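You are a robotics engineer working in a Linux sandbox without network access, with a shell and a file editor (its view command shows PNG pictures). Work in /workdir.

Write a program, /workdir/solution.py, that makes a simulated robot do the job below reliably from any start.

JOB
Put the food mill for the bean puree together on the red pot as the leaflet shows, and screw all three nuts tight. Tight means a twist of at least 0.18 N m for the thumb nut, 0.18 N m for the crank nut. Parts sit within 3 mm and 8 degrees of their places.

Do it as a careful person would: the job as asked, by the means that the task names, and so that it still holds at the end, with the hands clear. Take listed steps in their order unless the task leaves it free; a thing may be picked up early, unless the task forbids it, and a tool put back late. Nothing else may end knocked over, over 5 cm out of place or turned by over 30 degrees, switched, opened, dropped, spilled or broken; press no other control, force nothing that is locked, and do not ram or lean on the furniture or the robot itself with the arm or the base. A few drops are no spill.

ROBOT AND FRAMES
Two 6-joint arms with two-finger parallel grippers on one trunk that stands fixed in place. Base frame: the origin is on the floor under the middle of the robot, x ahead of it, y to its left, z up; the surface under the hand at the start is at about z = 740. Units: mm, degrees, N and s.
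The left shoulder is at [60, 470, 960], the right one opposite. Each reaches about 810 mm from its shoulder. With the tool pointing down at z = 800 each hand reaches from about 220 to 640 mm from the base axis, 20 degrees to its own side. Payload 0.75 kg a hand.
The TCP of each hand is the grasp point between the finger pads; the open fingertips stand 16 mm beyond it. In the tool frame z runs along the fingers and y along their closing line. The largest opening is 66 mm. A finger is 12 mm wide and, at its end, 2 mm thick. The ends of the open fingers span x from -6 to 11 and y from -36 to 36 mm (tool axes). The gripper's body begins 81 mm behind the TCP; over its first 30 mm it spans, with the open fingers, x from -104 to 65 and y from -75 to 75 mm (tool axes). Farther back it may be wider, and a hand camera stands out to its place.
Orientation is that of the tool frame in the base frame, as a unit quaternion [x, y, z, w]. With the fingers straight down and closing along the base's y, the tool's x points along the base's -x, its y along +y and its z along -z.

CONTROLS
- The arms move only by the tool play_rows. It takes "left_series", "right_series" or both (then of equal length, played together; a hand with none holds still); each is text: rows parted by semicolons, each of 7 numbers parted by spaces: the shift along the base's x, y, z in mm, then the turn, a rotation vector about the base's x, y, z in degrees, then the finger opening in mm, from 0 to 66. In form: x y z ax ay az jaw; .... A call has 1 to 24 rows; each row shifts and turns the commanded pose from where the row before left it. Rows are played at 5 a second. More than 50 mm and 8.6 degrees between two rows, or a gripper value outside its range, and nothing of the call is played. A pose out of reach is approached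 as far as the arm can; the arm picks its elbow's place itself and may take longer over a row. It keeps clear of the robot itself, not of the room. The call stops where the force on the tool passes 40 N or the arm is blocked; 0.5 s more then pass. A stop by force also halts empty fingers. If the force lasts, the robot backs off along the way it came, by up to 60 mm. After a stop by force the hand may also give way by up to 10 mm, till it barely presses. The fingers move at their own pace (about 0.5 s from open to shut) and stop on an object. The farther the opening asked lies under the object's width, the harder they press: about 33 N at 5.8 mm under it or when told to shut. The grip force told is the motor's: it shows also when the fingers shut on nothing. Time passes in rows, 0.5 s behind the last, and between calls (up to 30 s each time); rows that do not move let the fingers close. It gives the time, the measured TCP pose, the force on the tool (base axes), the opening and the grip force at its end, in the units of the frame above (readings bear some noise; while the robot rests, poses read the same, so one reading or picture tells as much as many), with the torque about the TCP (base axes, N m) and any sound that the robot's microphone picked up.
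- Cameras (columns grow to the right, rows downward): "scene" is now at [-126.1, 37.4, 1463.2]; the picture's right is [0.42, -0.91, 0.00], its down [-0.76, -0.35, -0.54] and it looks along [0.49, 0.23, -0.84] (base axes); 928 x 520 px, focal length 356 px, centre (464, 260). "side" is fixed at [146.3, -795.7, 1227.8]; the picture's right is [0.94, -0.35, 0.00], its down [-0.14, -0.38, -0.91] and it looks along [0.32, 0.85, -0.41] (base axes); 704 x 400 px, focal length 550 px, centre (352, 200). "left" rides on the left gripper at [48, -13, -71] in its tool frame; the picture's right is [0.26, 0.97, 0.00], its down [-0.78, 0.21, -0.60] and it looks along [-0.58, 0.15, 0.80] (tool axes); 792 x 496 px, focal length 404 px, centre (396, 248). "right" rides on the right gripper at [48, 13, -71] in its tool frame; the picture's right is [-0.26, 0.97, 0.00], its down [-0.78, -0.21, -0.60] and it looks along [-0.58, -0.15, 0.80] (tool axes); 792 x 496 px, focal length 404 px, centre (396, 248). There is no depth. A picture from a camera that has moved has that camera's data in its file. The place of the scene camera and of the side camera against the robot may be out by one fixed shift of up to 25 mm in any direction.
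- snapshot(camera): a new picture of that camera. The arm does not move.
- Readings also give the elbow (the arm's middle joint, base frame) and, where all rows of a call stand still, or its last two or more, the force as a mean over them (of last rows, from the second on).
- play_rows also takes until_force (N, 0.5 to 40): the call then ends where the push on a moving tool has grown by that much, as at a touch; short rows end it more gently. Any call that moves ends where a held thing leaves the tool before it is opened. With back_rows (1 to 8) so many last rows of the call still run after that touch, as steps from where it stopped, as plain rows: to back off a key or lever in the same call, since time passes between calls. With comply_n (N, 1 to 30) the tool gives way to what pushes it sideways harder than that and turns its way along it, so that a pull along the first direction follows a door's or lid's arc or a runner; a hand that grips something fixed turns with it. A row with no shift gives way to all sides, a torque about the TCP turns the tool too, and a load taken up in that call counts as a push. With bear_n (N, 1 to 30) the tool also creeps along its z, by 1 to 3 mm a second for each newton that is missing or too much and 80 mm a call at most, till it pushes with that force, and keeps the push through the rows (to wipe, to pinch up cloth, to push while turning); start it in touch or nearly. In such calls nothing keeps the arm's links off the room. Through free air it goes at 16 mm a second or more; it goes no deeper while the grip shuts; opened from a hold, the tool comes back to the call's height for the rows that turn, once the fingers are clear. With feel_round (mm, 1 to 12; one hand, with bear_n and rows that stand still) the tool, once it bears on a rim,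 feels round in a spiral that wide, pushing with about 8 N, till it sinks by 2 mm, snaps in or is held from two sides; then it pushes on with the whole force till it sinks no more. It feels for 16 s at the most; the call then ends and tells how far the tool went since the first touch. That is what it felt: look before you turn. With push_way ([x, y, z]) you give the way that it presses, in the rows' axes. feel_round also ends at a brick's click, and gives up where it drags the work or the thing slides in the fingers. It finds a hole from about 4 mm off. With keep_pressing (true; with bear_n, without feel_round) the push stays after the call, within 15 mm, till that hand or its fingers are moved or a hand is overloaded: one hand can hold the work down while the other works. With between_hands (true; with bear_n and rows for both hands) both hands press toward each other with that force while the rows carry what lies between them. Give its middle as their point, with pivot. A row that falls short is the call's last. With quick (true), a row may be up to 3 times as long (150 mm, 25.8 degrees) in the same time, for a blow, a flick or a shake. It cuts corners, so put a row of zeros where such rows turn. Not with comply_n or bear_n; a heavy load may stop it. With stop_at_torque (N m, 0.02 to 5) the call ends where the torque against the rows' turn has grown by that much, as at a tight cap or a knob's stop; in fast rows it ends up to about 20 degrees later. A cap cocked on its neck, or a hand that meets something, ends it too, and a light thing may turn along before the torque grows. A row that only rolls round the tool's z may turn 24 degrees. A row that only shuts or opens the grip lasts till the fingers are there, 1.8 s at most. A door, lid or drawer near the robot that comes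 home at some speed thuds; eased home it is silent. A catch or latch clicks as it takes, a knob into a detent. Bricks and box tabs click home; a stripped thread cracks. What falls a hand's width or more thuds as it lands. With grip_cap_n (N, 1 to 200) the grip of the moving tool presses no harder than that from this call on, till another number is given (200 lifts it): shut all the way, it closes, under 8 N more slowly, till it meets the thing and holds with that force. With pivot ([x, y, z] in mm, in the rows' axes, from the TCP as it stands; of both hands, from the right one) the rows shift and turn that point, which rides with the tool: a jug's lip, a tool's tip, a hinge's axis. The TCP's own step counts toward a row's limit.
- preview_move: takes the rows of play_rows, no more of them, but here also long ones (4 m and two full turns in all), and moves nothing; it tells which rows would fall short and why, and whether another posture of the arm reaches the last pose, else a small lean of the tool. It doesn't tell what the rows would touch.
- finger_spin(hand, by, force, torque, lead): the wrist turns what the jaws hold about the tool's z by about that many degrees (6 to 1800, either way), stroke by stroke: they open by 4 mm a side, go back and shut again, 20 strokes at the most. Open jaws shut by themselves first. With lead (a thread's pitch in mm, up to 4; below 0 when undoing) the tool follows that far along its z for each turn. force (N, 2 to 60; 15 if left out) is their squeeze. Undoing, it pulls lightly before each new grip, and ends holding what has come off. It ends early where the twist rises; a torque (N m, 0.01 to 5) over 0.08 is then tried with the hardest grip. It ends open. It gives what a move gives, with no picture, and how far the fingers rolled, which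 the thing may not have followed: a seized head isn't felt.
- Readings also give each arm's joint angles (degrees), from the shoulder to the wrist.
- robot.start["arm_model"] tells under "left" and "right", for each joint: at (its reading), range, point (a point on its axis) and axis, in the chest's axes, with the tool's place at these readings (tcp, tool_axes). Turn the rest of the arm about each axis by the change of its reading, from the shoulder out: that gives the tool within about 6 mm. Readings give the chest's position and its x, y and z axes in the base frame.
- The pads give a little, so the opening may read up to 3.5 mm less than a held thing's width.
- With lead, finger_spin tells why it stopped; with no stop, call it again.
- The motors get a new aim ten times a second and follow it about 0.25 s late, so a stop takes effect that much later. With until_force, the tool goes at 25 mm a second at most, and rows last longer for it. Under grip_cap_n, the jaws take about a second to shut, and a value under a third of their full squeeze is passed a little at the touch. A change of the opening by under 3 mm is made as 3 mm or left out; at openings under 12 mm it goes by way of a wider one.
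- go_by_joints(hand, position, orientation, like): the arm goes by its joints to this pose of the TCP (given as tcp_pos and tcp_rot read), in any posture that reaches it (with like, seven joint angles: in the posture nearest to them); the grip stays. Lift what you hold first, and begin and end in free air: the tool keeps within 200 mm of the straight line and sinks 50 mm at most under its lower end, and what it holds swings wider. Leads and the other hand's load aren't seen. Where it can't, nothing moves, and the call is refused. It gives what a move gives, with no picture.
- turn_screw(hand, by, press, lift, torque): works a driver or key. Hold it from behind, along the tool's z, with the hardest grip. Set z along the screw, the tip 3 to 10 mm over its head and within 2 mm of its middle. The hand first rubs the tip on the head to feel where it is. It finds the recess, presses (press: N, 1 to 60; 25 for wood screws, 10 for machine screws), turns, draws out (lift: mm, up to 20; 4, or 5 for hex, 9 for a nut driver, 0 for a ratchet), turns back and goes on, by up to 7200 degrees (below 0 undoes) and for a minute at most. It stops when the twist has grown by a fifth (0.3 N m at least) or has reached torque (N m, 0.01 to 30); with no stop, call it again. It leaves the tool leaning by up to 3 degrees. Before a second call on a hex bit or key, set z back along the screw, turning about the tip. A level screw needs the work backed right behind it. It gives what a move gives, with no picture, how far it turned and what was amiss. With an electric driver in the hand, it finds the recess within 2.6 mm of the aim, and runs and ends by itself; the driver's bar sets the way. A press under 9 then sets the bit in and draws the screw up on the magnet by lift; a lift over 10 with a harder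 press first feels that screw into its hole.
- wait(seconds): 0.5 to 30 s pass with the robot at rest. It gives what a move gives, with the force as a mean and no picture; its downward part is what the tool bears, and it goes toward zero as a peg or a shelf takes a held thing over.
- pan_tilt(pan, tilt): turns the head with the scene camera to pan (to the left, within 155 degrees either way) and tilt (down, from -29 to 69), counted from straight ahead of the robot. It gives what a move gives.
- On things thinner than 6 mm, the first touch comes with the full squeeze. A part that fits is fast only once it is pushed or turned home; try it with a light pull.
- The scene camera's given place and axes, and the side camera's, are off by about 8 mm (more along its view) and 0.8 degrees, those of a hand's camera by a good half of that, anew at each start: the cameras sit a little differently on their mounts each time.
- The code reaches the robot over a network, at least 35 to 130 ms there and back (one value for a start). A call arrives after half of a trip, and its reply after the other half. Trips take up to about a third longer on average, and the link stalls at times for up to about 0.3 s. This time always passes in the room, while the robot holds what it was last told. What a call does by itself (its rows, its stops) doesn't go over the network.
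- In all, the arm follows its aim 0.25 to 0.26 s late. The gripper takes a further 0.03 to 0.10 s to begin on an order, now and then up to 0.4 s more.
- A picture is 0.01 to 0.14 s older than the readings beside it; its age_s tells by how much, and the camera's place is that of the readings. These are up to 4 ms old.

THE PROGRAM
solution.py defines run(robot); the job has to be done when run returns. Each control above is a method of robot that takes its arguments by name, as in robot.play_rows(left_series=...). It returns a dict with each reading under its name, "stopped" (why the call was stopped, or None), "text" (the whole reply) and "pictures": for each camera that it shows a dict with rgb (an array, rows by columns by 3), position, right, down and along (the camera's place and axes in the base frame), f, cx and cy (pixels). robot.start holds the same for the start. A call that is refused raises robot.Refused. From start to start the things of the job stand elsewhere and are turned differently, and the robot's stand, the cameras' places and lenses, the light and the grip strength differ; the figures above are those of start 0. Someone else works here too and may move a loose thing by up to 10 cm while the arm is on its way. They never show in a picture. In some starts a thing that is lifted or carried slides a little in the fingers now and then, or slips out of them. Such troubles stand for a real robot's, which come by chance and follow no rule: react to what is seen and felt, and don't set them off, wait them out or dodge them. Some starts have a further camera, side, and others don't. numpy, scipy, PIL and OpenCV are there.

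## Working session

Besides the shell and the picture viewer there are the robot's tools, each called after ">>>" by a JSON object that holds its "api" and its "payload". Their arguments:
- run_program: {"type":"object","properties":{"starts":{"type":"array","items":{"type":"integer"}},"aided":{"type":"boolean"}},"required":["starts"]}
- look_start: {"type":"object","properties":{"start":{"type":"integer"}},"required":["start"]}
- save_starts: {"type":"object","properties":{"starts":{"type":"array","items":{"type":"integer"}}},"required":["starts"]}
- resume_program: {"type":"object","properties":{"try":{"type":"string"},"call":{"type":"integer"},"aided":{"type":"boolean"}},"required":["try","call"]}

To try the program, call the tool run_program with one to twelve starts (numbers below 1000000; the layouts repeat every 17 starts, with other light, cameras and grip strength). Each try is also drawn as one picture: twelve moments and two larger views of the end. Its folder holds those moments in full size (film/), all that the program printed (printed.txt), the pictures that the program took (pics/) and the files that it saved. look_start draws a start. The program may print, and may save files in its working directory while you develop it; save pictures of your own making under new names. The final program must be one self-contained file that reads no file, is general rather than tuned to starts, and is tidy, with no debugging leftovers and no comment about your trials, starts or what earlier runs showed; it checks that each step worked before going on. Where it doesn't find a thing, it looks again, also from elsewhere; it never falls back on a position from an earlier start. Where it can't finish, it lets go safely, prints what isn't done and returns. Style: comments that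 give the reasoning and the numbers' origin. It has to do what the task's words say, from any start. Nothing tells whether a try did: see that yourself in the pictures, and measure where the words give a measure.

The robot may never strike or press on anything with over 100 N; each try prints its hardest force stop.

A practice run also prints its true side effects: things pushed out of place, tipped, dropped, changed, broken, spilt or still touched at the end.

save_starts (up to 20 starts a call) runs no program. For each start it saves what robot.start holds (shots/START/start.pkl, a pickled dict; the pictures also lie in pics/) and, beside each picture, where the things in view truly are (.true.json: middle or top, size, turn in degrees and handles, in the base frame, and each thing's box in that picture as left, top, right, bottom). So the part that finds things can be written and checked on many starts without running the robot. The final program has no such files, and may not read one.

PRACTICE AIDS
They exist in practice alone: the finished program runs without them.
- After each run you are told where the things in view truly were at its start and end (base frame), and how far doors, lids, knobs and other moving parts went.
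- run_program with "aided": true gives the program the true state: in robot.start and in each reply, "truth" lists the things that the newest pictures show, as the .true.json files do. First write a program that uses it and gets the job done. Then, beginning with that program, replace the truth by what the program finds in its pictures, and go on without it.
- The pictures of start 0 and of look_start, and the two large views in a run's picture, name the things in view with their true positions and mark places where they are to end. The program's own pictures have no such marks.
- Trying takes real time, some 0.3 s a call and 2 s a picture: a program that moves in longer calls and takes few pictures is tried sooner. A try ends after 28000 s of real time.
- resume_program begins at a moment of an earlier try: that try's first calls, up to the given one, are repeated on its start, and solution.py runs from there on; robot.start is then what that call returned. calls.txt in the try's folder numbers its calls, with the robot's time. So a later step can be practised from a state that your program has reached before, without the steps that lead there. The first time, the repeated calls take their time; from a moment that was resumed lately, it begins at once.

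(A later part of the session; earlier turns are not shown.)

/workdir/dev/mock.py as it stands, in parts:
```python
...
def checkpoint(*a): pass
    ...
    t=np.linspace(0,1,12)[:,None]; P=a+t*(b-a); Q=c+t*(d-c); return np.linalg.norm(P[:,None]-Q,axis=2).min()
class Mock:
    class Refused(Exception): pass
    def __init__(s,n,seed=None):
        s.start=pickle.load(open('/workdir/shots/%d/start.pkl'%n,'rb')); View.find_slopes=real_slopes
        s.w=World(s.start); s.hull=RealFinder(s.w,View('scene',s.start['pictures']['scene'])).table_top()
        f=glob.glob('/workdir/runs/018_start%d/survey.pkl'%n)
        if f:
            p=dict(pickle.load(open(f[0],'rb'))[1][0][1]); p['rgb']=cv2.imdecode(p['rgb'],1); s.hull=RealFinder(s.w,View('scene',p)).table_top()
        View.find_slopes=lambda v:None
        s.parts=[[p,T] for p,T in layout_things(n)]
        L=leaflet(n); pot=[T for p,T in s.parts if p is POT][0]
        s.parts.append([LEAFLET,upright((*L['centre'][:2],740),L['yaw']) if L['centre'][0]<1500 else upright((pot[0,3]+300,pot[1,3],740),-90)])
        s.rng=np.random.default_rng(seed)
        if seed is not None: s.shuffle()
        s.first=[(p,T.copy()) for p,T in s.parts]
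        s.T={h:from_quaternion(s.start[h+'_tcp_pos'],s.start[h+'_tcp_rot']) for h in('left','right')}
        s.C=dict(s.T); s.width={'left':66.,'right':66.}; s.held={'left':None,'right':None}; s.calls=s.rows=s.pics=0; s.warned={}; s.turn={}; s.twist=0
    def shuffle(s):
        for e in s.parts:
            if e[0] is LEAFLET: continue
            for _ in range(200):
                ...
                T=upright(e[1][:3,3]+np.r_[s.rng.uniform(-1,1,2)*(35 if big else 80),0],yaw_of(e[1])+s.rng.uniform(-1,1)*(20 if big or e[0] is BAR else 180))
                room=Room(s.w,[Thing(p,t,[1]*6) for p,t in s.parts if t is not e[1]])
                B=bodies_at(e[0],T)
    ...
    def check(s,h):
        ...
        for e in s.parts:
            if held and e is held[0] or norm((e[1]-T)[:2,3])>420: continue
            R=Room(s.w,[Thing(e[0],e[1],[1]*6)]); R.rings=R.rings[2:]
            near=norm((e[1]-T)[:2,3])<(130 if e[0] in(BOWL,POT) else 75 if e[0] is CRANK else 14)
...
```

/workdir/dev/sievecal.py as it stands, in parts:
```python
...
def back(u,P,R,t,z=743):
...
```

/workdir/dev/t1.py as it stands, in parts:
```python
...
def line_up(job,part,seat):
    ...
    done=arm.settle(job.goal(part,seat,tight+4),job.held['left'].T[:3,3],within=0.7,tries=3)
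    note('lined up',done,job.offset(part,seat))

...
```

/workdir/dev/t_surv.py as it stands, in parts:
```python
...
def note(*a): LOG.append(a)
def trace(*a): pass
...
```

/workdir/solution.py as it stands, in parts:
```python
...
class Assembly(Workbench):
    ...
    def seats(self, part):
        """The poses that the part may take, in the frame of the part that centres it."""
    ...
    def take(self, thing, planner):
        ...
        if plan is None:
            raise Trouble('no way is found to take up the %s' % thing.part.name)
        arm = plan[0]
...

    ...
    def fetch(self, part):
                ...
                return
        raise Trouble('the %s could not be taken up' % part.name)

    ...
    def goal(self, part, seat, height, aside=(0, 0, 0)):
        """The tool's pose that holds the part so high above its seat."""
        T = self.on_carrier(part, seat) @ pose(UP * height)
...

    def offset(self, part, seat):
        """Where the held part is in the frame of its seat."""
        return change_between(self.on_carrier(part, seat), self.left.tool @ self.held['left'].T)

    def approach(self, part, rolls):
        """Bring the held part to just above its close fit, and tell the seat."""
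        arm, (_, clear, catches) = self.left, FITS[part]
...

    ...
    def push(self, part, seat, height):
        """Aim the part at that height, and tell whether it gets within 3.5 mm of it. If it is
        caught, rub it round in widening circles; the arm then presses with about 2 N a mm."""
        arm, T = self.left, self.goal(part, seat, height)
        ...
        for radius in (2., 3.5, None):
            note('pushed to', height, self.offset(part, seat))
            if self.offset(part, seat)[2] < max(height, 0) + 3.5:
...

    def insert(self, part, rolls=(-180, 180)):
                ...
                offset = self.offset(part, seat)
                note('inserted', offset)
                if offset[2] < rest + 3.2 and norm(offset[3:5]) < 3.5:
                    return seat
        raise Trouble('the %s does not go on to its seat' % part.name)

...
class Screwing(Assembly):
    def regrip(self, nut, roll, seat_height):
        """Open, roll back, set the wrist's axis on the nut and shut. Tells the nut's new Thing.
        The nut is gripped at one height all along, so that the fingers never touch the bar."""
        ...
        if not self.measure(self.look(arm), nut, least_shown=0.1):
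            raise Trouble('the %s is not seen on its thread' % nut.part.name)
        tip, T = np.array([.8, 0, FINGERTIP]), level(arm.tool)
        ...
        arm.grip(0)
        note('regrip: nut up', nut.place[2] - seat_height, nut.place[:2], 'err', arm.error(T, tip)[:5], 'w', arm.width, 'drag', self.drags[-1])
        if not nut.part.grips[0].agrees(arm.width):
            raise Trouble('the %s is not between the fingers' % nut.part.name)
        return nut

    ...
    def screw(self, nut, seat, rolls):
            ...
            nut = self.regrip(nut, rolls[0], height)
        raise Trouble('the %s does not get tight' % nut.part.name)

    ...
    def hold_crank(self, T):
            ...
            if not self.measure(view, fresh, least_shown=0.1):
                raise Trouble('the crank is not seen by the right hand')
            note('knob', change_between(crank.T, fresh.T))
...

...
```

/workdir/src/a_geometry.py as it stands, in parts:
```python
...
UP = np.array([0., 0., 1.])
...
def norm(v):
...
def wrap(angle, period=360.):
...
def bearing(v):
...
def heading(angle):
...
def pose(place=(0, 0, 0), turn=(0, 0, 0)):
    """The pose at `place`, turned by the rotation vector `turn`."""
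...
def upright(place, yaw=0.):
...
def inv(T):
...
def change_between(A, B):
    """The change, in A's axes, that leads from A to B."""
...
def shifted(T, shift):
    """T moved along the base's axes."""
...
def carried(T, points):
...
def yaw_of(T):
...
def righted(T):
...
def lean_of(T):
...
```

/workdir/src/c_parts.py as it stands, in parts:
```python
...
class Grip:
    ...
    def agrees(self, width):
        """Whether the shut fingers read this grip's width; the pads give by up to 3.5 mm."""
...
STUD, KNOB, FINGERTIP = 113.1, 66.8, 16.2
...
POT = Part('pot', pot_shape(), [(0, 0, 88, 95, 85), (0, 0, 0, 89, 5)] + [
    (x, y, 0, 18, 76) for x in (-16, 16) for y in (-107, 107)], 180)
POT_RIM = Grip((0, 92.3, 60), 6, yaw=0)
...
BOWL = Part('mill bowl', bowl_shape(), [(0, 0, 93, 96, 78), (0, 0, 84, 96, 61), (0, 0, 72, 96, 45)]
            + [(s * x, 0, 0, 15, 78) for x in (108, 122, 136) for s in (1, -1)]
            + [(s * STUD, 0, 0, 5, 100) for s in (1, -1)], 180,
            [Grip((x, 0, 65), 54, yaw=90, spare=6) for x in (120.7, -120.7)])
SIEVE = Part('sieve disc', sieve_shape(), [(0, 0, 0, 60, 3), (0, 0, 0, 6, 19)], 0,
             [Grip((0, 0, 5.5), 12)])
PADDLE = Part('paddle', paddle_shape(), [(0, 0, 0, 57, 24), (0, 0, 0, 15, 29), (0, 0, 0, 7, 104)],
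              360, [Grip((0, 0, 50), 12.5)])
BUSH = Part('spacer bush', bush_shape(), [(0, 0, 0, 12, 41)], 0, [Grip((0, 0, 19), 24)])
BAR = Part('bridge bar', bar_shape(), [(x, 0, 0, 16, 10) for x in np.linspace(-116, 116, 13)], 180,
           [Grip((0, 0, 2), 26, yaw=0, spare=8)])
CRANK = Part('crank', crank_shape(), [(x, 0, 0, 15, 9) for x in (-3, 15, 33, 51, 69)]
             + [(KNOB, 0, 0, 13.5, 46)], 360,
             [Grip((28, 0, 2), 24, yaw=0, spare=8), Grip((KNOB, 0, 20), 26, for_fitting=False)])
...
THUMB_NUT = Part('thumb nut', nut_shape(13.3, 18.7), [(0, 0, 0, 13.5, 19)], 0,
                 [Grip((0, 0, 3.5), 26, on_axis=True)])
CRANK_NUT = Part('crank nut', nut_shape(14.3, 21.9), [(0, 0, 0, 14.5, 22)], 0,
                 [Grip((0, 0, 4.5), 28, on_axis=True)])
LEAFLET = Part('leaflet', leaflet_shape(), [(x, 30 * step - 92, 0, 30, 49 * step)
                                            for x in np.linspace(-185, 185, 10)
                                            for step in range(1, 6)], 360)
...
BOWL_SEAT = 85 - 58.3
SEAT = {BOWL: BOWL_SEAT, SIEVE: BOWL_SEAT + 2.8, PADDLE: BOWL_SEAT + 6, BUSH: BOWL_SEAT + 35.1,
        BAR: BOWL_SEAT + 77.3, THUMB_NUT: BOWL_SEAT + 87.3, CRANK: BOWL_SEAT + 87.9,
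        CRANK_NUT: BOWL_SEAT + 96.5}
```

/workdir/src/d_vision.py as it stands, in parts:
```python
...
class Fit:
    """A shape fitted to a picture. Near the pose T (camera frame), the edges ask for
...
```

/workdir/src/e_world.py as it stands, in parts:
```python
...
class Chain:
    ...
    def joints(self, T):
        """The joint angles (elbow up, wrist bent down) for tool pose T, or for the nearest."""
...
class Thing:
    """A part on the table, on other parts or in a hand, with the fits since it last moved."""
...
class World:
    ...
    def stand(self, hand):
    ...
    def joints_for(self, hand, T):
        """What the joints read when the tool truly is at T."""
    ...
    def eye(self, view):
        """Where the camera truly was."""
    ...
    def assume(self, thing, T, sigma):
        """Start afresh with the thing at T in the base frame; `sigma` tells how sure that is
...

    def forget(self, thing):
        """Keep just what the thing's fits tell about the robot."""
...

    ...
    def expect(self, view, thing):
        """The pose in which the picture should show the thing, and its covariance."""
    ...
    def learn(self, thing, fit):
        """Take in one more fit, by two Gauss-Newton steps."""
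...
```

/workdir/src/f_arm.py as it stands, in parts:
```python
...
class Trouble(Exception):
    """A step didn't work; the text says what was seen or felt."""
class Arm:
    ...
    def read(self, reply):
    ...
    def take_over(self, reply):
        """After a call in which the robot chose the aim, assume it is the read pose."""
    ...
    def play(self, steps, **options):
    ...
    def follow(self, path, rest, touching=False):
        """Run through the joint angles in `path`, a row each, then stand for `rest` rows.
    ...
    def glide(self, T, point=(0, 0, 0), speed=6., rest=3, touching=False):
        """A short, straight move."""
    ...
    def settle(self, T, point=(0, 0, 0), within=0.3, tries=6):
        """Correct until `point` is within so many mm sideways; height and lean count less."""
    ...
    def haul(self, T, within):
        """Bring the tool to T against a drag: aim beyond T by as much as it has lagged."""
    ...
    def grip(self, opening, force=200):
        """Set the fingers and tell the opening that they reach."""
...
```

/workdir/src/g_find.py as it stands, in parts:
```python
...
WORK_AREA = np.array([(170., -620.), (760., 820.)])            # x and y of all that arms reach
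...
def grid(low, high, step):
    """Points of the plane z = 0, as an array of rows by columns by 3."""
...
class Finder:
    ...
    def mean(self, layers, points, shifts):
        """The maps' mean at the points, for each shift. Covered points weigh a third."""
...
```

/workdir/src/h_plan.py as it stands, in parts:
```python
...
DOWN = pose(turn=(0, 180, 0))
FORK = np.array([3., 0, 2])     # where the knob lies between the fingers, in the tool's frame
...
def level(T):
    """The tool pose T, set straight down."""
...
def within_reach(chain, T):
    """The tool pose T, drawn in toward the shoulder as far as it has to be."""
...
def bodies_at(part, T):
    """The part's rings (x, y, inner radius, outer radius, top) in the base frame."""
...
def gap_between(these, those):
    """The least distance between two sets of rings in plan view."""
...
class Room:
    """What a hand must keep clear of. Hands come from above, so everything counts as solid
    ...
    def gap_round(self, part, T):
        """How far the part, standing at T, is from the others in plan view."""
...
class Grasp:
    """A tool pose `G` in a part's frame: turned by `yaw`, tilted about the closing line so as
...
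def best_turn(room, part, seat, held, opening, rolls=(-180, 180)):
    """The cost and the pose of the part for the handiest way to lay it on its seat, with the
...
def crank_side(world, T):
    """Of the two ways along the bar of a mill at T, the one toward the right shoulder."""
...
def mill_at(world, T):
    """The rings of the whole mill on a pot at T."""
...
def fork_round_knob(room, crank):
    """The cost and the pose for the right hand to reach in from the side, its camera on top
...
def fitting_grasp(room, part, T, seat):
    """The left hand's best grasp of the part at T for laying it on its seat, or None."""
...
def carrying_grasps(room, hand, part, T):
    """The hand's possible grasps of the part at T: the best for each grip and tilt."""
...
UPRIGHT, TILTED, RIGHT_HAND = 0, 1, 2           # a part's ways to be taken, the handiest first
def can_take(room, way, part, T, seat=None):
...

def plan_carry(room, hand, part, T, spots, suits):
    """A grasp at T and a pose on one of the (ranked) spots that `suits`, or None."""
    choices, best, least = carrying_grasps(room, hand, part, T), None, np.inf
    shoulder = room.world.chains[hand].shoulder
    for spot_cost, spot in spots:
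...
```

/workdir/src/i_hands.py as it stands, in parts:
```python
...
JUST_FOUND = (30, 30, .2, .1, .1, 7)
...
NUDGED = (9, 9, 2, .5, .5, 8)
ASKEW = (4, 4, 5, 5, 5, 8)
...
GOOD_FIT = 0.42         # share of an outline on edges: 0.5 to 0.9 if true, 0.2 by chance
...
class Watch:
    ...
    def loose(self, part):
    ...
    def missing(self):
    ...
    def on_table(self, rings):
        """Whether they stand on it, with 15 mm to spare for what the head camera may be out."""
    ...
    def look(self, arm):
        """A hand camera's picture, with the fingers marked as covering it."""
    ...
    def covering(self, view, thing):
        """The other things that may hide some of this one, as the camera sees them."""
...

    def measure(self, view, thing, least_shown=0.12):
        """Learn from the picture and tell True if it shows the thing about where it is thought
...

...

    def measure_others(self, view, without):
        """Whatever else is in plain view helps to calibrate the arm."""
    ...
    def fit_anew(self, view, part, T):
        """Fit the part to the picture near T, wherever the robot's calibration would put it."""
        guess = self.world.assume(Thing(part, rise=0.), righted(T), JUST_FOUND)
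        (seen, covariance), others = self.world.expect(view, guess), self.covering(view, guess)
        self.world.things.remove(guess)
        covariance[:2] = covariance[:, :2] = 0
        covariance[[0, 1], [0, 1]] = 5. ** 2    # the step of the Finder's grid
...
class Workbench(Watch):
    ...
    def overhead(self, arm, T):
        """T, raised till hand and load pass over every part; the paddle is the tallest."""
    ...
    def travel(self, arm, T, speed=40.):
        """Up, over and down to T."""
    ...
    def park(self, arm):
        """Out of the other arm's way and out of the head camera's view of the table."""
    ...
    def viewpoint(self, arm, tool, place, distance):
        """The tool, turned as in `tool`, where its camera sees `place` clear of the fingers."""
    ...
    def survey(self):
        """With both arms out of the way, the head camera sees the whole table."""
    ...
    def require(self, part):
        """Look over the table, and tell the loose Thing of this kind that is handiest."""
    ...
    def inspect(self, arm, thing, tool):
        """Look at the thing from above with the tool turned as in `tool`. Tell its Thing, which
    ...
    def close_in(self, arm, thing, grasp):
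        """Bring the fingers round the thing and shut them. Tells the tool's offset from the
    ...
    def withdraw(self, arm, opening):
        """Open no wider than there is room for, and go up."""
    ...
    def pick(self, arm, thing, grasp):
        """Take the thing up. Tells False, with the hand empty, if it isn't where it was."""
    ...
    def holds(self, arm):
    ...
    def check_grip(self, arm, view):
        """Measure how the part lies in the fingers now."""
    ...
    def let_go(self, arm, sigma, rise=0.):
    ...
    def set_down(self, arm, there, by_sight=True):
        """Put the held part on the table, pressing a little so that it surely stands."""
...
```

```bash
cd /workdir && python - <<'EOF'
p='/workdir/src/e_world.py'; s=open(p).read()
s=s.replace('''    def forget(self, thing):''','''    def suppose(self, thing, T, sigma):
        """The same for a trial, which is not kept."""
        self.things.remove(self.assume(thing, T, sigma))
        return thing

    def forget(self, thing):''')
open(p,'w').write(s)
p='/workdir/src/i_hands.py'; s=open(p).read()
old=s[s.index('    def measure(self, view, thing, least'):s.index('    def measure_others')]
new='''    def measure(self, view, thing, least_shown=0.12, fit=None):
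        """Learn from the picture and tell True if it shows the thing about where it is thought
        to be. Tell False if it shows that the thing isn't there, None if it leaves that open."""
        fit = fit or self.fit(view, thing)
        trace(self, view, thing, fit, fit.support > GOOD_FIT and fit.shown > least_shown)
        if fit.support > GOOD_FIT and fit.shown > least_shown:
            self.world.learn(thing, fit)
            return True
        return False if fit.support < .28 and fit.shown > .3 else None

    def confirm(self, view, thing, sigma):
        """Measure the thing, and allow that it has moved by `sigma` if that fits clearly better."""
        fit = self.fit(view, thing)
        moved = self.world.suppose(Thing(thing.part, thing.hand, thing.rise), thing.T, sigma)
        other = Fit(view, thing.part.shape, *self.world.expect(view, moved),
                    self.covering(view, thing))
        if other.support > max(fit.support + .07, GOOD_FIT + .04) and other.shown > .7 * fit.shown:
            note('  moved', thing.part.name, fit.support, other.support, change_between(fit.T, other.T))
            self.world.assume(thing, thing.T, sigma)
            fit = other
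        return self.measure(view, thing, fit=fit)

'''
s=s.replace(old,new)
s=s.replace('''        guess = self.world.assume(Thing(part, rise=0.), righted(T), JUST_FOUND)
''','''        guess = self.world.suppose(Thing(part, rise=0.), righted(T), JUST_FOUND)
''').replace('''        self.world.things.remove(guess)
''','')
open(p,'w').write(s)
p='/workdir/src/c_parts.py'; s=open(p).read()
old=s[s.index('SEAT = {BOWL'):]
new='''SEAT = {BOWL: BOWL_SEAT, SIEVE: BOWL_SEAT + 2.8, PADDLE: BOWL_SEAT + 6, BUSH: BOWL_SEAT + 35.8,
        BAR: BOWL_SEAT + 78, THUMB_NUT: BOWL_SEAT + 88, CRANK: BOWL_SEAT + 88.8,
        CRANK_NUT: BOWL_SEAT + 97.6}
'''
s=s.replace(old,new)
open(p,'w').write(s)
p='/workdir/src/h_plan.py'; s=open(p).read()
s=s.replace('''def plan_carry(room, hand, part, T, spots, suits):
    """A grasp at T and a pose on one of the (ranked) spots that `suits`, or None."""
    choices, best, least = carrying_grasps(room, hand, part, T), None, np.inf
''','''def plan_carry(room, hand, part, T, spots, suits):
    """A grasp at T and a pose on one of the (ranked) spots that `suits`, or None."""
    choices, best, least = carrying_grasps(room, hand, part, T), None, np.inf
''')
open(p,'w').write(s)
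EOF
cat > src/j_mill.py <<'EOF'


# ----------------------------------------------------------------------------------------
# Bringing each part into the left hand. Only that hand can stand upright over the mill, so
# what it can't take upright is first put down nearer to it, by either hand.
# ----------------------------------------------------------------------------------------

# From the left shoulder in plan view, how far away a part may stand to be taken in each way.
FARTHEST = {UPRIGHT: 565, TILTED: 680, RIGHT_HAND: np.inf}


class Fetching(Workbench):
    def spots(self, room, thing, arm, way):
        """Free places on the table for this arm to put the thing, each with a cost, best first.
        The left arm keeps off the strip that the right one needs for handing over."""
        places = grid(*WORK_AREA, 14.).reshape(-1, 3) + self.world.table * UP
        left, right, far = (np.hypot(*(places - point)[:, :2].T) for point in (
            self.left.chain.shoulder, self.right.chain.shoulder, thing.place))
        rings, radius = room.rings, 60 if thing.part in (SIEVE, PADDLE) else 15
        gap = (np.hypot(places[:, :1] - rings[:, 0], places[:, 1:2] - rings[:, 1])
               - rings[:, 3]).min(1) - radius
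        cost = np.maximum(50 - gap, 0) / 2 + np.maximum(left - FARTHEST[way] + 40, 0) / 8
        if arm is self.right:
            own, cost = right, cost + np.maximum(right - 540, 0) / 12 + far / 300
        else:
            own, cost = left, cost + np.maximum(800 - right, 0) / 12 + far / 80
        cost += np.maximum(280 - own, 0) / 4
        free = (gap > 10) & (own > 200) & (own < 730) & (left < FARTHEST[way])
        return [(cost[i], places[i]) for i in np.argsort(cost)
                if free[i] and self.on_table([(*places[i, :2], 0, radius, 0)])]

    def plan_move(self, thing, options, without=(), reserved=(), seat=None):
        """The arm, the grasp and the new pose for putting the thing off the `reserved` rings.
        The first of the `options` that works is used: an arm, and how the thing is taken next."""
        room = self.room(thing, *without)
        later = self.room(thing, *without, reserved=reserved, spare=3.)
        for arm, way in options:
            def suits(there):
                return (self.on_table(bodies_at(thing.part, there))
                        and later.gap_round(thing.part, there) > 10
                        and can_take(later, way, thing.part, there, seat))

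            carry = plan_carry(room, arm.hand, thing.part, thing.T,
                               self.spots(later, thing, arm, way), suits)
            if carry:
                return (arm, *carry)
        return None

    def plan(self, thing, seat, *without):
        """The same for a part that is due; the pose is None if it can go straight to its seat."""
        if thing.rise is None:                  # the hand goes where it went to lay it there
            without, seat = self.mill, None
        room = self.room(thing, *without)
        grasp = fitting_grasp(room, thing.part, thing.T, seat)
        if grasp:
            return self.left, grasp, None
        options = [(self.left, UPRIGHT), (self.right, UPRIGHT)]
        if not can_take(room, TILTED, thing.part, thing.T):
            options.append((self.right, TILTED))
        return self.plan_move(thing, options, without, seat=seat)

    def take(self, thing, planner, plan):
        """Have a close look at the thing and plan anew. Then take it, and put it down again if
        the plan says so."""
        arm, grasp, _ = plan
        thing = self.inspect(arm, thing, thing.T @ grasp.G)
        plan = thing and planner(thing)
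        note('plan', thing and thing.part.name, plan and (plan[0].hand, plan[1].yaw, plan[1].tilt, plan[1].lean, plan[2] is not None and plan[2][:2, 3].round()))
        if plan and plan[0] is arm and self.pick(arm, thing, plan[1]) and plan[2] is not None:
            self.set_down(arm, plan[2])

    def clear_away(self, thing, reserved):
        """Put the thing somewhere off the reserved rings. Tells False if there is no way."""
        def planner(thing):
            options = [(arm, way) for way in FARTHEST for arm in (self.left, self.right)]
            return self.plan_move(thing, options, reserved=reserved)

        note('blocker', thing.part.name)
        plan = planner(thing)
        if plan:
            self.take(thing, planner, plan)
        return plan is not None

    def make_room(self, thing, seat):
        """Move the loose part that is in the way of taking the thing or of handing it over;
        if no single one is, the nearest."""
        others = sorted((other for other in self.standing if other is not thing
                         and other.part.grips and other not in self.mill),
                        key=lambda other: norm(other.place - thing.place))
        for other in others:
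            plan = self.plan(thing, seat, other)
            if plan:
                places = [thing.place] + ([] if plan[2] is None else [plan[2][:3, 3]])
                if self.clear_away(other, [(x, y, 0, 100, 0) for x, y, _ in places]):
                    return
        if not (others and self.clear_away(others[0], [(*thing.place[:2], 0, 150, 0)])):
            raise Trouble('no way is found to take up the %s' % thing.part.name)

    def fetch(self, part, seat):
        """Get the part into the left hand, upright and turned so that it can go on the seat."""
        for _ in range(10):
            thing = self.require(part)
            plan = self.plan(thing, seat)
            if plan:
                self.take(thing, lambda thing: self.plan(thing, seat), plan)
            else:
                self.make_room(thing, seat)
            if self.held['left']:
                return
        raise Trouble('the %s could not be taken up' % part.name)


# ----------------------------------------------------------------------------------------
# Laying the parts on their seats.
# ----------------------------------------------------------------------------------------

# For each part: what centres it, the height above its seat where it is clear of everything
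# below, and the heights where it can catch on an edge. All follow from the parts' sizes.
FITS = {BOWL: (POT, 59, [12]), SIEVE: (BOWL, 98, [8]), PADDLE: (SIEVE, 95, [15.8]),
        BUSH: (PADDLE, 75, [61, 52.5]), BAR: (BOWL, 33, [22, 10]),
        THUMB_NUT: (BOWL, 23, [12]), CRANK: (PADDLE, 22, [15, 7.5]),
        CRANK_NUT: (PADDLE, 38, [12.5])}
ON_THREAD = {THUMB_NUT: 6.3, CRANK_NUT: 6.3}    # how high a nut rests before it is turned
COVERS = {PADDLE: SIEVE, BAR: BUSH}
SWIVEL = {BAR: .3, CRANK: 2.}   # degrees of turning to and fro for each mm of rubbing round

TOUCHED = (1.2, 1.2, .3, .5, .5, 1.5)           # the parts have 1 to 3 mm of play
PUSHED = (3, 3, .3, .5, .5, 4)
JUST_FITTED = (1.5, 1.5, 1.5, 1.5, 1.5, 2)


class Assembly(Fetching):
    def in_mill(self, part):
        return [thing for thing in self.mill if thing.part is part]

    def next_seat(self, part):
        """The pose that the part is to take, in the frame of the part that centres it."""
        rise = UP * (SEAT[part] - SEAT.get(FITS[part][0], 0))
        if part is THUMB_NUT:
            taken = [inv(self.in_mill(BOWL)[0].T) @ nut.T for nut in self.in_mill(THUMB_NUT)]
            return pose(rise + (-STUD if taken and taken[0][0, 3] > 0 else STUD, 0, 0))
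        if part is PADDLE:
            along = crank_side(self.world, self.in_mill(BOWL)[0].T)
            return upright(rise, along - yaw_of(self.in_mill(SIEVE)[0].T))
        return pose(rise)

    def on_carrier(self, part, seat):
        return self.in_mill(FITS[part][0])[0].T @ seat

    def measure_mill(self, view, sigma=None):
        """Measure the mill's parts. After a touch, `sigma` says how far the pot and the bowl may
        have gone; the rest rides on the bowl."""
        covered = [COVERS.get(thing.part) for thing in self.mill]
        answers, moved = [], np.eye(4)
        for thing in self.mill:
            before = thing.T
            if sigma:
                self.world.assume(thing, righted(moved @ thing.T),
                                  sigma if thing.part in (POT, BOWL) else TOUCHED)
            if thing.part not in covered:
                answers.append(self.measure(view, thing))
            if thing.part is BOWL:
                moved = thing.T @ inv(before)
        note('seen', answers)
        if False in answers and True not in answers:
            raise Trouble('the %s is not where it was' % self.mill[-1].part.name)

    def view_mill(self, sigma):
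        """Measure the mill from above, with the fingers open and empty. Tells the picture."""
        arm = self.left
        middle = self.mill[0].place + UP * max(SEAT.get(self.mill[-1].part, 0), 60)
        self.travel(arm, self.viewpoint(arm, level(arm.tool), middle, 260))
        view = self.look(arm)
        self.measure_mill(view, sigma)
        return view

    def goal(self, part, seat, height, aside=(0, 0, 0), swivel=0.):
        """The tool's pose that holds the part so high above its seat."""
        T = self.on_carrier(part, seat) @ upright(UP * height, swivel)
        return shifted(T, aside) @ inv(self.held['left'].T)

    def offset(self, part, seat):
        """Where the held part is in the frame of its seat."""
        return change_between(self.on_carrier(part, seat), self.left.tool @ self.held['left'].T)

    def approach(self, part, rolls):
        """Bring the held part to just above its close fit, and tell the seat."""
        arm, held, clear = self.left, self.held['left'], FITS[part][1]
        _, T = best_turn(self.room(), part, self.on_carrier(part, self.next_seat(part)), held.T,
                         arm.width + 14, rolls)
        seat = inv(self.on_carrier(part, np.eye(4))) @ T
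        # From a little behind, the camera sees past the held part to its seat.
        behind = self.goal(part, seat, 0)[:3, 0] * (12 + min(part.bodies[0, 3], 60))
        self.travel(arm, self.overhead(arm, self.goal(part, seat, clear + 20, behind)), speed=30.)
        self.sight(PUSHED if part is BOWL else None)
        arm.glide(within_reach(arm.chain, self.goal(part, seat, clear + 12)), held.place, speed=12.)
        self.sight()
        arm.settle(within_reach(arm.chain, self.goal(part, seat, clear + 12)), held.place, 1.5, 2)
        return seat

    def sight(self, sigma=None):
        """One picture shows both the held part and the mill, whatever the arm's errors are."""
        view = self.look(self.left)
        self.check_grip(self.left, view)
        self.measure_mill(view, sigma)

    def line_up(self, part, seat, sigma):
        arm, held, height = self.left, self.held['left'], FITS[part][2][0] + 5
        arm.glide(self.goal(part, seat, height), held.place, speed=8.)
        self.sight(sigma)
        arm.settle(self.goal(part, seat, height), held.place, within=0.7, tries=3)
        note('lined up', self.offset(part, seat))

    def push(self, part, seat, height):
        """Aim the part at that height, and tell whether it gets within 3.5 mm of it. If it is
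        caught, rub it round in widening circles; the arm then presses with about 2 N a mm."""
        arm = self.left
        arm.glide(self.goal(part, seat, height), self.held['left'].place, speed=2.5, touching=True)
        for radius in (2., 3.5, None):
            note('pushed to', height, self.offset(part, seat))
            if self.offset(part, seat)[2] < max(height, 0) + 3.5:
                return True
            if radius:
                sizes = radius * np.minimum(np.r_[1:13, 0] / 4, 1)
                arm.follow([self.world.joints_for('left', self.goal(
                    part, seat, height, size * heading(60 * i),
                    size * SWIVEL.get(part, 0) * np.sin(0.8 * i))) for i, size in enumerate(sizes)],
                    2, touching=True)
        return False

    def insert(self, part, rolls=(-180, 180)):
        """Fetch the part and lower it on to its seat, or a nut on to its thread."""
        self.fetch(part, self.on_carrier(part, self.next_seat(part)))
        arm, seat, rest = self.left, self.approach(part, rolls), ON_THREAD.get(part, 0.)
        heights = [catch - 7 for catch in FITS[part][2] if catch - 7 > rest + 3] + [rest - 3]
        for attempt in range(4):
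            self.line_up(part, seat, TOUCHED if attempt else None)
            if all(self.push(part, seat, height) for height in heights):
                # The hand may have come down while the part slid up in the fingers.
                self.check_grip(arm, self.look(arm))
                offset = self.offset(part, seat)
                note('inserted', offset)
                if offset[2] < rest + 3.2 and norm(offset[3:5]) < 3.5:
                    return
        raise Trouble('the %s does not go on to its seat' % part.name)

    def admit(self, thing):
        """Count the thing as part of the mill if a look from above shows it on its seat. The
        limits are the job's 3 mm with 1 mm for measuring, and half of its 8 degrees."""
        part = thing.part
        if not self.confirm(self.view_mill(TOUCHED), thing, ASKEW):
            note('not seen on its seat', part.name)
            return False
        D = inv(self.on_carrier(part, self.next_seat(part))) @ thing.T
        note('placed', part.name, D[:3, 3], lean_of(D), wrap(yaw_of(D), part.period or 1e-3))
        if (norm(D[:2, 3]) > 4 or D[2, 3] > ON_THREAD.get(part, 0) + 4 or lean_of(D) > 4
                or abs(wrap(yaw_of(D), part.period or 1e-3)) > 8):
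            return False
        thing.rise = None if part in ON_THREAD else SEAT[part]
        self.mill.append(thing)
        return True

    def put_on(self, part):
        self.insert(part)
        if not self.admit(self.let_go(self.left, JUST_FITTED, None)):
            raise Trouble('the %s is not seen lying on its seat' % part.name)
EOF
cat > src/k_nuts.py <<'EOF'


# ----------------------------------------------------------------------------------------
# Screwing the nuts on.
# ----------------------------------------------------------------------------------------

STROKE = (-166., 166.)          # the wrist rolls 175 degrees either way
LET_GO = 50.                    # an opening that clears the nut, and the knob beside it
THREAD = 6 * 360.               # a nut goes down by 6 mm, at a pitch of 1 mm
# The job asks for 0.18 N m. A reading scatters by 0.04, so the mean of two has to be 3.5 sigma
# above that, or the mean of five 2 sigma.
TIGHT, TIGHT_ENOUGH = 0.28, 0.22


class Screwing(Assembly):
    def __init__(self, robot):
        super().__init__(robot)
        self.tight = []                         # the nuts that are done
        self.turned, self.drags = 0., []        # of the nut at hand: its turn, the wrist's friction
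        self.fork = None                        # the right hand's pose while it holds the crank

    def height_of(self, nut):
        """How far the nut still is above what it is to clamp."""
        return nut.place[2] - self.world.table - SEAT[nut.part]

    def round_nut(self, nut, above=0.):
        """The tool's pose with the wrist's axis on the nut and the pads on its upper 12.5 mm."""
        tips = self.world.table + SEAT[nut.part] + nut.part.height - 12.5 + above
        tips += np.clip(self.height_of(nut), 0, ON_THREAD[nut.part])
        T = level(self.left.tool)
        return shifted(T, np.r_[nut.place[:2], tips] - carried(T, (0, 0, FINGERTIP)))

    def regrip(self, nut, roll):
        """Open, roll back, set the wrist's axis on the nut and shut."""
        arm, tips = self.left, (0, 0, FINGERTIP)
        arm.grip(LET_GO)
        self.steady_crank()
        arm.roll(roll)
        self.drags.append(abs(arm.twist))
        self.world.assume(nut, righted(nut.T), (4, 4, 1.5, .3, .3, 1))
        if not self.confirm(self.look(arm), nut, NUDGED):
            raise Trouble('the %s is not seen on its thread' % nut.part.name)
        T = self.round_nut(nut)
        for _ in range(4):
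            error = arm.error(T, tips)
            if norm(error[:2]) > 1.6 or abs(error[2]) > 2.5:
                arm.glide(T, tips, rest=2)
        arm.grip(0)
        note('regrip: nut up', self.height_of(nut), nut.place[:2], 'err', arm.error(T, tips)[:5], 'w', arm.width, 'drag', self.drags[-1])
        if not nut.part.grips[0].agrees(arm.width):
            raise Trouble('the %s is not between the fingers' % nut.part.name)

    def tighten(self, last_roll):
        """Turn on in steps of 3.5 degrees, each of which adds about 0.07 N m once the nut bears
        and nothing yields. Tells whether it got tight; weak fingers slip short of the aim."""
        arm, twists, drag = self.left, [0.], float(np.median(self.drags))
        while arm.rolled < last_roll and len(twists) < 26 and np.mean(twists[-2:]) < TIGHT:
            arm.roll(arm.rolled + 3.5)
            twists.append(arm.twist - drag)
        note('tighten', drag, np.array(twists))
        return np.mean(twists[-2:]) >= TIGHT or np.mean(twists[-5:]) > TIGHT_ENOUGH

    def screw(self, nut, rolls):
        """Run the nut, which the fingers hold, down stroke by stroke till the twist rises, then
        tighten it. A twist that rises early comes from a finger that has met something."""
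        arm = self.left
        for _ in range(int(1.7 * THREAD / (rolls[1] - rolls[0])) + 3):
            start = arm.rolled
            stopped = start < rolls[1] - 15 and arm.roll(rolls[1], 11., stop_at_torque=0.11)['stopped']
            self.turned += arm.rolled - start
            note('stroke', self.turned / 360, arm.twist, stopped and stopped[20:70])
            if stopped and (self.turned > .75 * THREAD or self.height_of(nut) < 2):
                self.regrip(nut, np.clip(arm.rolled - 40, rolls[0], rolls[1] - 90))
                if self.tighten(rolls[1]):
                    self.tight.append(nut)
                    arm.grip(LET_GO)
                    return
            self.regrip(nut, rolls[0])
        raise Trouble('the %s does not get tight' % nut.part.name)

    def hold_nut(self, part, rolls):
        """Have the fingers shut on a nut that is on its thread: the last one if that isn't
        tight yet, or else a new one."""
        arm, nut = self.left, self.mill[-1]
        if nut.part is part and nut not in self.tight:
            roll = np.mean(rolls)
            facing = upright((0, 0, 0), bearing(nut.place - arm.chain.shoulder) - roll) @ DOWN
            self.travel(arm, self.overhead(arm, shifted(facing, nut.place)))
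            arm.jaw = LET_GO
            for above in (25, 0):
                self.confirm(self.look(arm), nut, NUDGED)
                arm.glide(self.round_nut(nut, above))
            self.regrip(nut, rolls[0])
            return nut
        self.insert(part, (rolls[0], rolls[1] - 40))
        held, self.held['left'] = self.held['left'], None
        self.mill.append(self.stand(part, arm.tool @ held.T, JUST_FITTED, None))
        self.turned, self.drags = 0., []
        return self.mill[-1]

    def screw_thumb_nut(self):
        self.screw(self.hold_nut(THUMB_NUT, STROKE), STROKE)
        self.withdraw(self.left, LET_GO)
        self.view_mill(PUSHED)

    def square_bowl(self):
        """Screwing the thumb nuts may drag the bowl round on the pot. Turn it back by the bar's
        middle, where that puts no twist on the nuts."""
        arm, pot, bowl, bar = self.left, self.mill[0], self.mill[1], self.in_mill(BAR)[0]
        for _ in range(3):
            askew = wrap(yaw_of(bowl.T) - yaw_of(pot.T), 180)
            note('bowl askew', askew)
            grasp = fitting_grasp(Room(self.world, []), BAR, bar.T, None)
            if abs(askew) < 4 or grasp is None or self.close_in(arm, bar, grasp) is None:
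                return
            goal = arm.rolled + askew
            for _ in range(3):
                arm.roll(goal + (goal - arm.rolled) / 4, rate=2.)
            self.withdraw(arm, grasp.grip.opening)
            self.view_mill(PUSHED)

    # --- the crank nut: the shaft would turn with it, so the right hand holds the crank ---

    def hold_crank(self, T):
        """Slide the right hand's fingers round the knob. They leave it 2 mm either side, so that
        they can't tilt the crank or pull at the mill."""
        arm, crank = self.right, Thing(CRANK)
        crank.T = self.in_mill(CRANK)[0].T
        G = inv(crank.T) @ T
        arm.jaw = LET_GO
        self.travel(arm, T @ pose((0, 0, -110)), speed=30.)
        for distance in (45, 0):
            self.fork = crank.T @ G
            # This posture is new to the arm's model, so the knob is measured from here.
            view = self.look(arm)
            self.world.assume(crank, crank.T, (5, 5, 5, .5, .5, 2))
            if not self.confirm(view, crank, NUDGED):
                raise Trouble('the crank is not seen by the right hand')
            note('knob', change_between(self.fork @ inv(G), crank.T))
            self.fork = crank.T @ G
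            arm.glide(self.fork @ pose((0, 0, -distance)), FORK)
            arm.settle(self.fork @ pose((0, 0, -distance)), FORK, within=1.5, tries=2)
        arm.grip(30)

    def steady_crank(self, within=4.):
        """The right wrist yields to the crank's push and sags with time: bring it back."""
        for _ in range(3):
            if self.fork is not None and norm(self.right.error(self.fork, FORK)[:3]) > within:
                note('fork off by', self.right.error(self.fork, FORK))
                self.right.glide(self.fork, FORK, speed=3.)

    def square_crank(self):
        """Lead the crank by its knob till it lies along the bar. The square's play leaves the
        paddle 7 degrees behind it, so the two share that."""
        crank, bar = self.in_mill(CRANK)[0], self.in_mill(BAR)[0]
        for _ in range(3):
            self.steady_crank(within=2.5)
            view = self.view_mill(TOUCHED)
            self.confirm(view, crank, (1.5, 1.5, .3, .5, .5, 8))
            askew = wrap(yaw_of(crank.T) - yaw_of(bar.T), 180) - 3
            note('crank askew', askew)
            if abs(askew) < 2.5:
                return
            # The knob has first to be reached across the 2 mm of play.
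            turn = -askew - 1.5 * np.sign(askew)
            self.fork = upright(crank.place, turn) @ pose(-crank.place) @ self.right.tool

    def release_crank(self):
        arm = self.right
        arm.grip(LET_GO)
        arm.glide(arm.tool @ pose((0, 0, -90)), speed=10.)
        self.fork = None
        self.park(arm)
        arm.jaw = arm.OPEN

    def screw_crank_nut(self):
        crank = self.in_mill(CRANK)[0]
        cost, fork = fork_round_knob(self.room(*self.mill[-1:], crank), crank.T)
        note('fork', cost, fork[:3, 3], fork[:3, 2])
        if cost == np.inf:
            raise Trouble('the right hand does not reach the crank')
        # The long side of the left gripper's body has to keep 65 degrees off the right hand.
        away = wrap(bearing(crank.place - self.left.chain.shoulder) - bearing(-fork[:3, 2]))
        rolls = max((STROKE[0], away - 65), (away + 65, STROKE[1]), key=np.diff)
        note('rolls', away, rolls)
        G = inv(crank.T) @ fork
        nut = self.hold_nut(CRANK_NUT, rolls)
        self.hold_crank(crank.T @ G)
        self.screw(nut, rolls)
        self.withdraw(self.left, LET_GO)
        self.square_crank()
        self.release_crank()
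EOF
cat > src/l_pot.py <<'EOF'


# ----------------------------------------------------------------------------------------
# Drawing the pot to where the hands can work on it. It is too heavy to lift, so it slides.
# ----------------------------------------------------------------------------------------

def work_cost(world, T, spare):
    """How awkward a mill at T is to work on. The left hand must stand upright over both studs,
    and the right one must reach the knob from the crank's side. `spare` mm are left in hand."""
    left, right = (world.chains[hand].shoulder for hand in ('left', 'right'))
    along = crank_side(world, T)
    stud = max(norm((T[:3, 3] + side * STUD * heading(along) - left)[:2]) for side in (1, -1))
    to_right = right - T[:3, 3] - KNOB * heading(along)
    knob, aside = norm(to_right[:2]), abs(wrap(bearing(to_right) - along))
    if stud > 562 - spare or knob > 748 - spare or aside > 55 - spare / 2:
        return np.inf
    return max(stud - 530, 0) / 6 + max(knob - 710, 0) / 8


def slide(A, B, count):
    """Poses on the way from A to B: the middle goes straight while the yaw turns evenly."""
    return [upright(A[:3, 3] + share * (B - A)[:3, 3],
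                    yaw_of(A) + share * wrap(yaw_of(B) - yaw_of(A)))
            for share in np.linspace(0, 1, count + 1)[1:]]


class PotMoving(Screwing):
    IN_THE_WAY = 7.                             # as costly as 210 mm more of sliding

    def hindrances(self, pot, site):
        """The rings that the pot sweeps on its way to the site and that the mill takes there,
        and what each other thing costs. It is in the way if the pot would meet it, or if no hand
        could take it from beside the mill."""
        swept = np.vstack([bodies_at(POT, T) for T in slide(pot.T, site, 4)])
        mill, costs = mill_at(self.world, site), {}
        for thing in self.standing:
            part, rings = thing.part, bodies_at(thing.part, thing.T)
            if part is LEAFLET:
                near = site is not pot.T and gap_between(rings, np.r_[swept, mill]) < 14
                costs[thing] = np.inf if near else 0.
            elif part is not POT:
                beside = bodies_at(POT, site) if part is BOWL else mill     # the bowl goes first
                room = Room(self.world, self.loose(LEAFLET), [beside], spare=2.)
                gap = gap_between(rings, beside)
                met = site is not pot.T and gap_between(rings, swept) < 14
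                shut_in = met or gap < 90 and not any(
                    can_take(room, way, part, thing.T) for way in (TILTED, RIGHT_HAND))
                costs[thing] = self.IN_THE_WAY if shut_in else max(40 - gap, 0) / 15
        return np.r_[swept, mill], costs

    def best_site(self, pot):
        """Where the pot had best stand: near, little turned, and with little to clear away."""
        sites = []
        for place in grid((280, 0), (620, 400), 12.).reshape(-1, 3) + self.world.table * UP:
            for turn in range(-75, 76, 15):
                T = upright(place, yaw_of(pot.T) + turn)
                cost = work_cost(self.world, T, 12) + norm(place - pot.place) / 30 + abs(turn) / 5
                if cost < np.inf and self.on_table([(*place[:2], 0, 84, 0)]):
                    sites.append((cost, T))
        best, least = None, np.inf
        for cost, T in sorted(sites, key=lambda site: site[0]):
            if cost < least:
                cost += sum(self.hindrances(pot, T)[1].values())
            if cost < least and self.rim_grasp(pot, T, Room(self.world, self.loose(LEAFLET))):
                best, least = T, cost
        if best is None:
            raise Trouble('no place is found where both hands reach the pot')
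        return best

    def rim_grasp(self, pot, site, room):
        """The pot trails the fingers, so they take the rim on the side that leads. The handles
        are at 0 and 180 degrees."""
        best, least = None, np.inf
        for around in (*range(30, 151, 15), *range(210, 331, 15)):
            for yaw in POT_RIM.yaws:
                grasp = Grasp(POT_RIM, yaw)
                grasp.G = upright((0, 0, 0), around) @ grasp.G
                astray = wrap(bearing((site - pot.T)[:3, 3]) - yaw_of(pot.T) - around - 90)
                cost = abs(astray) / 3 + sum(room.cost('left', T @ grasp.G, POT_RIM.opening)
                                             for T in (pot.T, *slide(pot.T, site, 2)))
                rolls = [self.left.chain.joints(T @ grasp.G)[5] for T in (pot.T, site)]
                if cost < least and abs(rolls[1] - rolls[0]) < 150:
                    best, least = grasp, cost
        return best

    def drag(self, pot, site):
        arm, grasp = self.left, self.rim_grasp(pot, site, self.room(pot))
        if grasp is None:
            raise Trouble('no way is found to take hold of the pot')
        if self.close_in(arm, pot, grasp) is None:
            return
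        G = inv(pot.T) @ arm.tool
        count = int(max(norm((site - pot.T)[:3, 3]) / 5, abs(yaw_of(inv(pot.T) @ site)))) + 1
        arm.follow([self.world.joints_for('left', T @ G) for T in slide(pot.T, site, count)], 2,
                   touching=True)
        arm.haul(site @ G, within=2.)
        note('dragged', arm.error(site @ G))
        self.world.assume(pot, righted(arm.tool @ inv(G)), (8, 8, .2, .1, .1, 8))
        self.withdraw(arm, POT_RIM.opening + 6)

    def place_pot(self):
        """Have the pot stand where the mill can be built on it, with room round it."""
        arm = self.left
        for _ in range(16):
            pot = self.require(POT)
            facing = upright((0, 0, 0), bearing(pot.place - arm.chain.shoulder)) @ DOWN
            pot = self.inspect(arm, pot, facing)
            if pot is None:
                continue
            site = pot.T if work_cost(self.world, pot.T, 0) < np.inf else self.best_site(pot)
            reserved, costs = self.hindrances(pot, site)
            blockers = [thing for thing in costs if costs[thing] == self.IN_THE_WAY]
            note('site', 'pot at', pot.place[:2], yaw_of(pot.T), 'to', site[:2, 3], yaw_of(site), [b.part.name for b in blockers])
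            if any(self.clear_away(thing, reserved + (0, 0, 0, 15, 0)) for thing in blockers):
                continue
            if site is pot.T:
                self.mill = [pot]
                return
            if blockers:
                raise Trouble('the %s is in the way of the pot' % blockers[0].part.name)
            self.drag(pot, site)
        raise Trouble('the pot could not be brought within reach')
EOF
cat > src/m_job.py <<'EOF'


# ----------------------------------------------------------------------------------------
# The job.
# ----------------------------------------------------------------------------------------

LEAFLET_ORDER = (POT, BOWL, SIEVE, PADDLE, BUSH, BAR, THUMB_NUT, THUMB_NUT, CRANK, CRANK_NUT)
MOST_TRIES = 5                                  # for one step


class Job(PotMoving):
    def done(self):
        """How many of the leaflet's steps are done."""
        return sum(thing.part not in ON_THREAD or thing in self.tight for thing in self.mill)

    def do_step(self, part):
        if part is POT:
            self.place_pot()
        elif part is THUMB_NUT:
            self.screw_thumb_nut()
        elif part is CRANK_NUT:
            self.screw_crank_nut()
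        else:
            if part is CRANK:
                self.square_bowl()
            self.put_on(part)

    def free_hands(self):
        """Put back what is still held, and bring both hands clear of everything."""
        for arm in (self.left, self.right):
            arm.take_over(arm.play([np.zeros(6)]))
            if self.holds(arm):
                self.rise(arm)
                self.set_down(arm, self.taken_from, by_sight=False)
            self.held[arm.hand] = None
            if arm is self.right and self.fork is not None:
                self.release_crank()
            self.withdraw(arm, max(arm.jaw, arm.width + 18 * (arm.jaw == 0)))
            self.park(arm)

    def take_stock(self, part):
        """After a mishap with this part, find out how things stand now."""
        if self.done() <= 1:
            self.mill = [] if not self.loose(BOWL) or self.loose(BOWL)[0].rise == 0 else self.mill
        if len(self.mill) > self.done():        # the nut has to show that it is still on
            self.mill.pop()
        self.survey()
        if not self.mill or part not in FITS or self.mill[-1].part is part and part is not THUMB_NUT:
            return
        if part in self.missing():              # it may have slipped out right over its seat
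            self.stand(part, self.on_carrier(part, self.next_seat(part)), JUST_FITTED, None)
        for thing in self.loose(part):
            if thing.rise is None:
                self.admit(thing)

    def work(self):
        tries = [0] * len(LEAFLET_ORDER)
        while self.done() < len(LEAFLET_ORDER):
            step = self.done()
            part, tries[step] = LEAFLET_ORDER[step], tries[step] + 1
            try:
                if sum(tries) > np.count_nonzero(tries) and self.upset:
                    self.free_hands()
                    self.take_stock(part)
                self.upset = False
                if self.done() == step:
                    self.do_step(part)
                    checkpoint(self, str(step))
            except (Trouble, self.robot.Refused) as trouble:
                note('TROUBLE', trouble)
                print('Trouble with the %s: %s.' % (part.name, trouble))
                self.upset = True
                if tries[step] >= MOST_TRIES:
                    return


def run(robot):
    job = Job(robot)
    job.work()
    job.free_hands()
    undone = [part.name for part in LEAFLET_ORDER[job.done():]]
    print('Not done: %s.' % ', '.join(undone) if undone else 'The mill is together, the nuts are tight.')
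EOF
```

```text
(no output)
```

```bash
cd /workdir && cat > src/m_job.py <<'EOF'


# ----------------------------------------------------------------------------------------
# The job.
# ----------------------------------------------------------------------------------------

LEAFLET_ORDER = (POT, BOWL, SIEVE, PADDLE, BUSH, BAR, THUMB_NUT, THUMB_NUT, CRANK, CRANK_NUT)
MOST_TRIES = 6                                  # for one step


class Job(PotMoving):
    def done(self):
        """How many of the leaflet's steps are done."""
        return sum(thing.part not in ON_THREAD or thing in self.tight for thing in self.mill)

    def do_step(self, part):
        if part is POT:
            self.place_pot()
        elif part is THUMB_NUT:
            self.screw_thumb_nut()
        elif part is CRANK_NUT:
            self.screw_crank_nut()
        else:
            if part is CRANK:
                self.square_bowl()
            self.put_on(part)

    def free_hands(self):
        """Put back what is still held, and bring both hands clear of everything."""
        for arm in (self.left, self.right):
            arm.take_over(arm.play([np.zeros(6)] * 2))
            if self.held[arm.hand] and arm.width > 1.5:
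                self.rise(arm)
                self.set_down(arm, self.taken_from, by_sight=False)
            self.held[arm.hand] = None
            if arm is self.right and self.fork is not None:
                self.release_crank()
            self.withdraw(arm, arm.jaw or arm.width + 18)
            self.park(arm)

    def take_stock(self, part):
        """After a mishap with this part, find out how things stand now."""
        if len(self.mill) > self.done():        # a nut has to show that it is still on its thread
            self.mill.pop()
        self.survey()
        if self.mill and part in self.missing():               # it may have slipped on to its seat
            self.stand(part, self.on_carrier(part, self.next_seat(part)), JUST_FITTED, None)
        in_mill = [thing for thing in self.loose(part) if thing.rise is None]
        if in_mill:
            self.admit(in_mill[0])
        elif part is BOWL:                      # someone may have moved the empty pot
            self.mill = []

    def work(self):
        """Do step after step; after a mishap, take stock and try again."""
        mishaps, upset = [], False
        while self.done() < len(LEAFLET_ORDER) and mishaps.count(self.done()) < MOST_TRIES:
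            step = self.done()
            try:
                if upset:
                    self.free_hands()
                    self.take_stock(LEAFLET_ORDER[step])
                else:
                    self.do_step(LEAFLET_ORDER[step])
                upset = False
                checkpoint(self, '%d_%d' % (self.done(), len(mishaps)))
            except (Trouble, self.robot.Refused) as trouble:
                note('TROUBLE', trouble)
                print('Trouble with the %s: %s.' % (LEAFLET_ORDER[step].name, trouble))
                mishaps.append(step)
                upset = True


def run(robot):
    job = Job(robot)
    job.work()
    try:
        job.free_hands()
    except (Trouble, robot.Refused) as trouble:
        print('The hands may not be clear: %s.' % trouble)
    undone = [part.name for part in LEAFLET_ORDER[job.done():]]
    print('Not done: %s.' % ', '.join(undone) if undone else 'The mill is together and tight.')
EOF
cat dev/lib.py; python - <<'EOF'
p='/workdir/dev/mock.py'; s=open(p).read()
s=s.replace("class Mock:","def TH(p,T):\n    t=Thing(p); t.T=T; return t\nclass Mock:")
s=s.replace("Thing(p,t,[1]*6)","TH(p,t)").replace("Thing(e[0],e[1],[1]*6)","TH(e[0],e[1])")
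s=s.replace("s.first=[(p,T.copy())","s.first=[(p,T.copy())")
open(p,'w').write(s)
EOF
timeout 560 python dev/mock.py 3 0 2>&1 | cut -c1-200
```

```text
import glob,os,pickle,json,sys
_src=os.path.join(os.path.dirname(os.path.abspath(__file__)),'..','src')
for _f in sorted(glob.glob(_src+'/[a-y]_*.py')): exec(compile(open(_f).read(),_f,'exec'))
np.set_printoptions(suppress=True,linewidth=200,precision=2)
def overlay(view,items,scale=2,crop=None,pad=25):
    """items: (shape,T,others,color)"""
    im=cv2.resize(view.rgb[...,::-1],None,fx=scale,fy=scale,interpolation=cv2.INTER_CUBIC); allp=[]
    for it in items:
        o=Outline(view,it[0],it[1],it[2] if len(it)>2 else ())
        for p in o.pixels: cv2.circle(im,tuple(np.rint(((p+.5)*scale-.5)*16).astype(int)),16,it[3] if len(it)>3 else (0,255,0),-1,cv2.LINE_AA,4)
        allp.append(o.pixels)
    allp=np.vstack(allp) if allp else []
    if crop and len(allp):
        lo=np.maximum((allp.min(0)-pad)*scale,0).astype(int); hi=((allp.max(0)+pad)*scale).astype(int); im=im[lo[1]:hi[1],lo[0]:hi[0]]
    return im
def sheet(ims,path,cols=3,w=620,h=420,labels=None):
    W=np.zeros((h*((len(ims)+cols-1)//cols),w*cols,3),np.uint8)
    for k,im in enumerate(ims):
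        s=min(w/im.shape[1],h/im.shape[0]); im=cv2.resize(im,(int(im.shape[1]*s),int(im.shape[0]*s)),interpolation=cv2.INTER_AREA if s<1 else cv2.INTER_CUBIC)
        if labels: cv2.putText(im,str(labels[k]),(3,14),0,.5,(255,0,255),1)
        W[k//cols*h:k//cols*h+im.shape[0],k%cols*w:k%cols*w+im.shape[1]]=im
    cv2.imwrite(path,W)
=== 3 calls 5 rows 49 pics 1 cpu 0
Traceback (most recent call last):
  File "/workdir/dev/../src/d_vision.py", line 102, in nearest_edges
    offsets, strength = outline.profiles(view, reach + 0.5, 0.5)
                        ~~~~~~~~~~~~~~~~^^^^^^^^^^^^^^^^^^^^^^^^
  File "/workdir/dev/../src/d_vision.py", line 94, in profiles
    return offsets, view.edge_strength(pixels, self.normals) * view.is_open(pixels)
                    ~~~~~~~~~~~~~~~~~~^^^^^^^^^^^^^^^^^^^^^^
  File "/workdir/dev/../src/d_vision.py", line 56, in edge_strength
    dx, dy = (cv2.remap(s, grid, None, cv2.INTER_LINEAR) for s in self.slopes)
                                                                  ^^^^^^^^^^^
AttributeError: 'View' object has no attribute 'slopes'

=== 0 calls 5 rows 48 pics 1 cpu 0
Traceback (most recent call last):
  File "/workdir/dev/../src/d_vision.py", line 102, in nearest_edges
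    offsets, strength = outline.profiles(view, reach + 0.5, 0.5)
                        ~~~~~~~~~~~~~~~~^^^^^^^^^^^^^^^^^^^^^^^^
  File "/workdir/dev/../src/d_vision.py", line 94, in profiles
    return offsets, view.edge_strength(pixels, self.normals) * view.is_open(pixels)
                    ~~~~~~~~~~~~~~~~~~^^^^^^^^^^^^^^^^^^^^^^
  File "/workdir/dev/../src/d_vision.py", line 56, in edge_strength
    dx, dy = (cv2.remap(s, grid, None, cv2.INTER_LINEAR) for s in self.slopes)
                                                                  ^^^^^^^^^^^
AttributeError: 'View' object has no attribute 'slopes'
```

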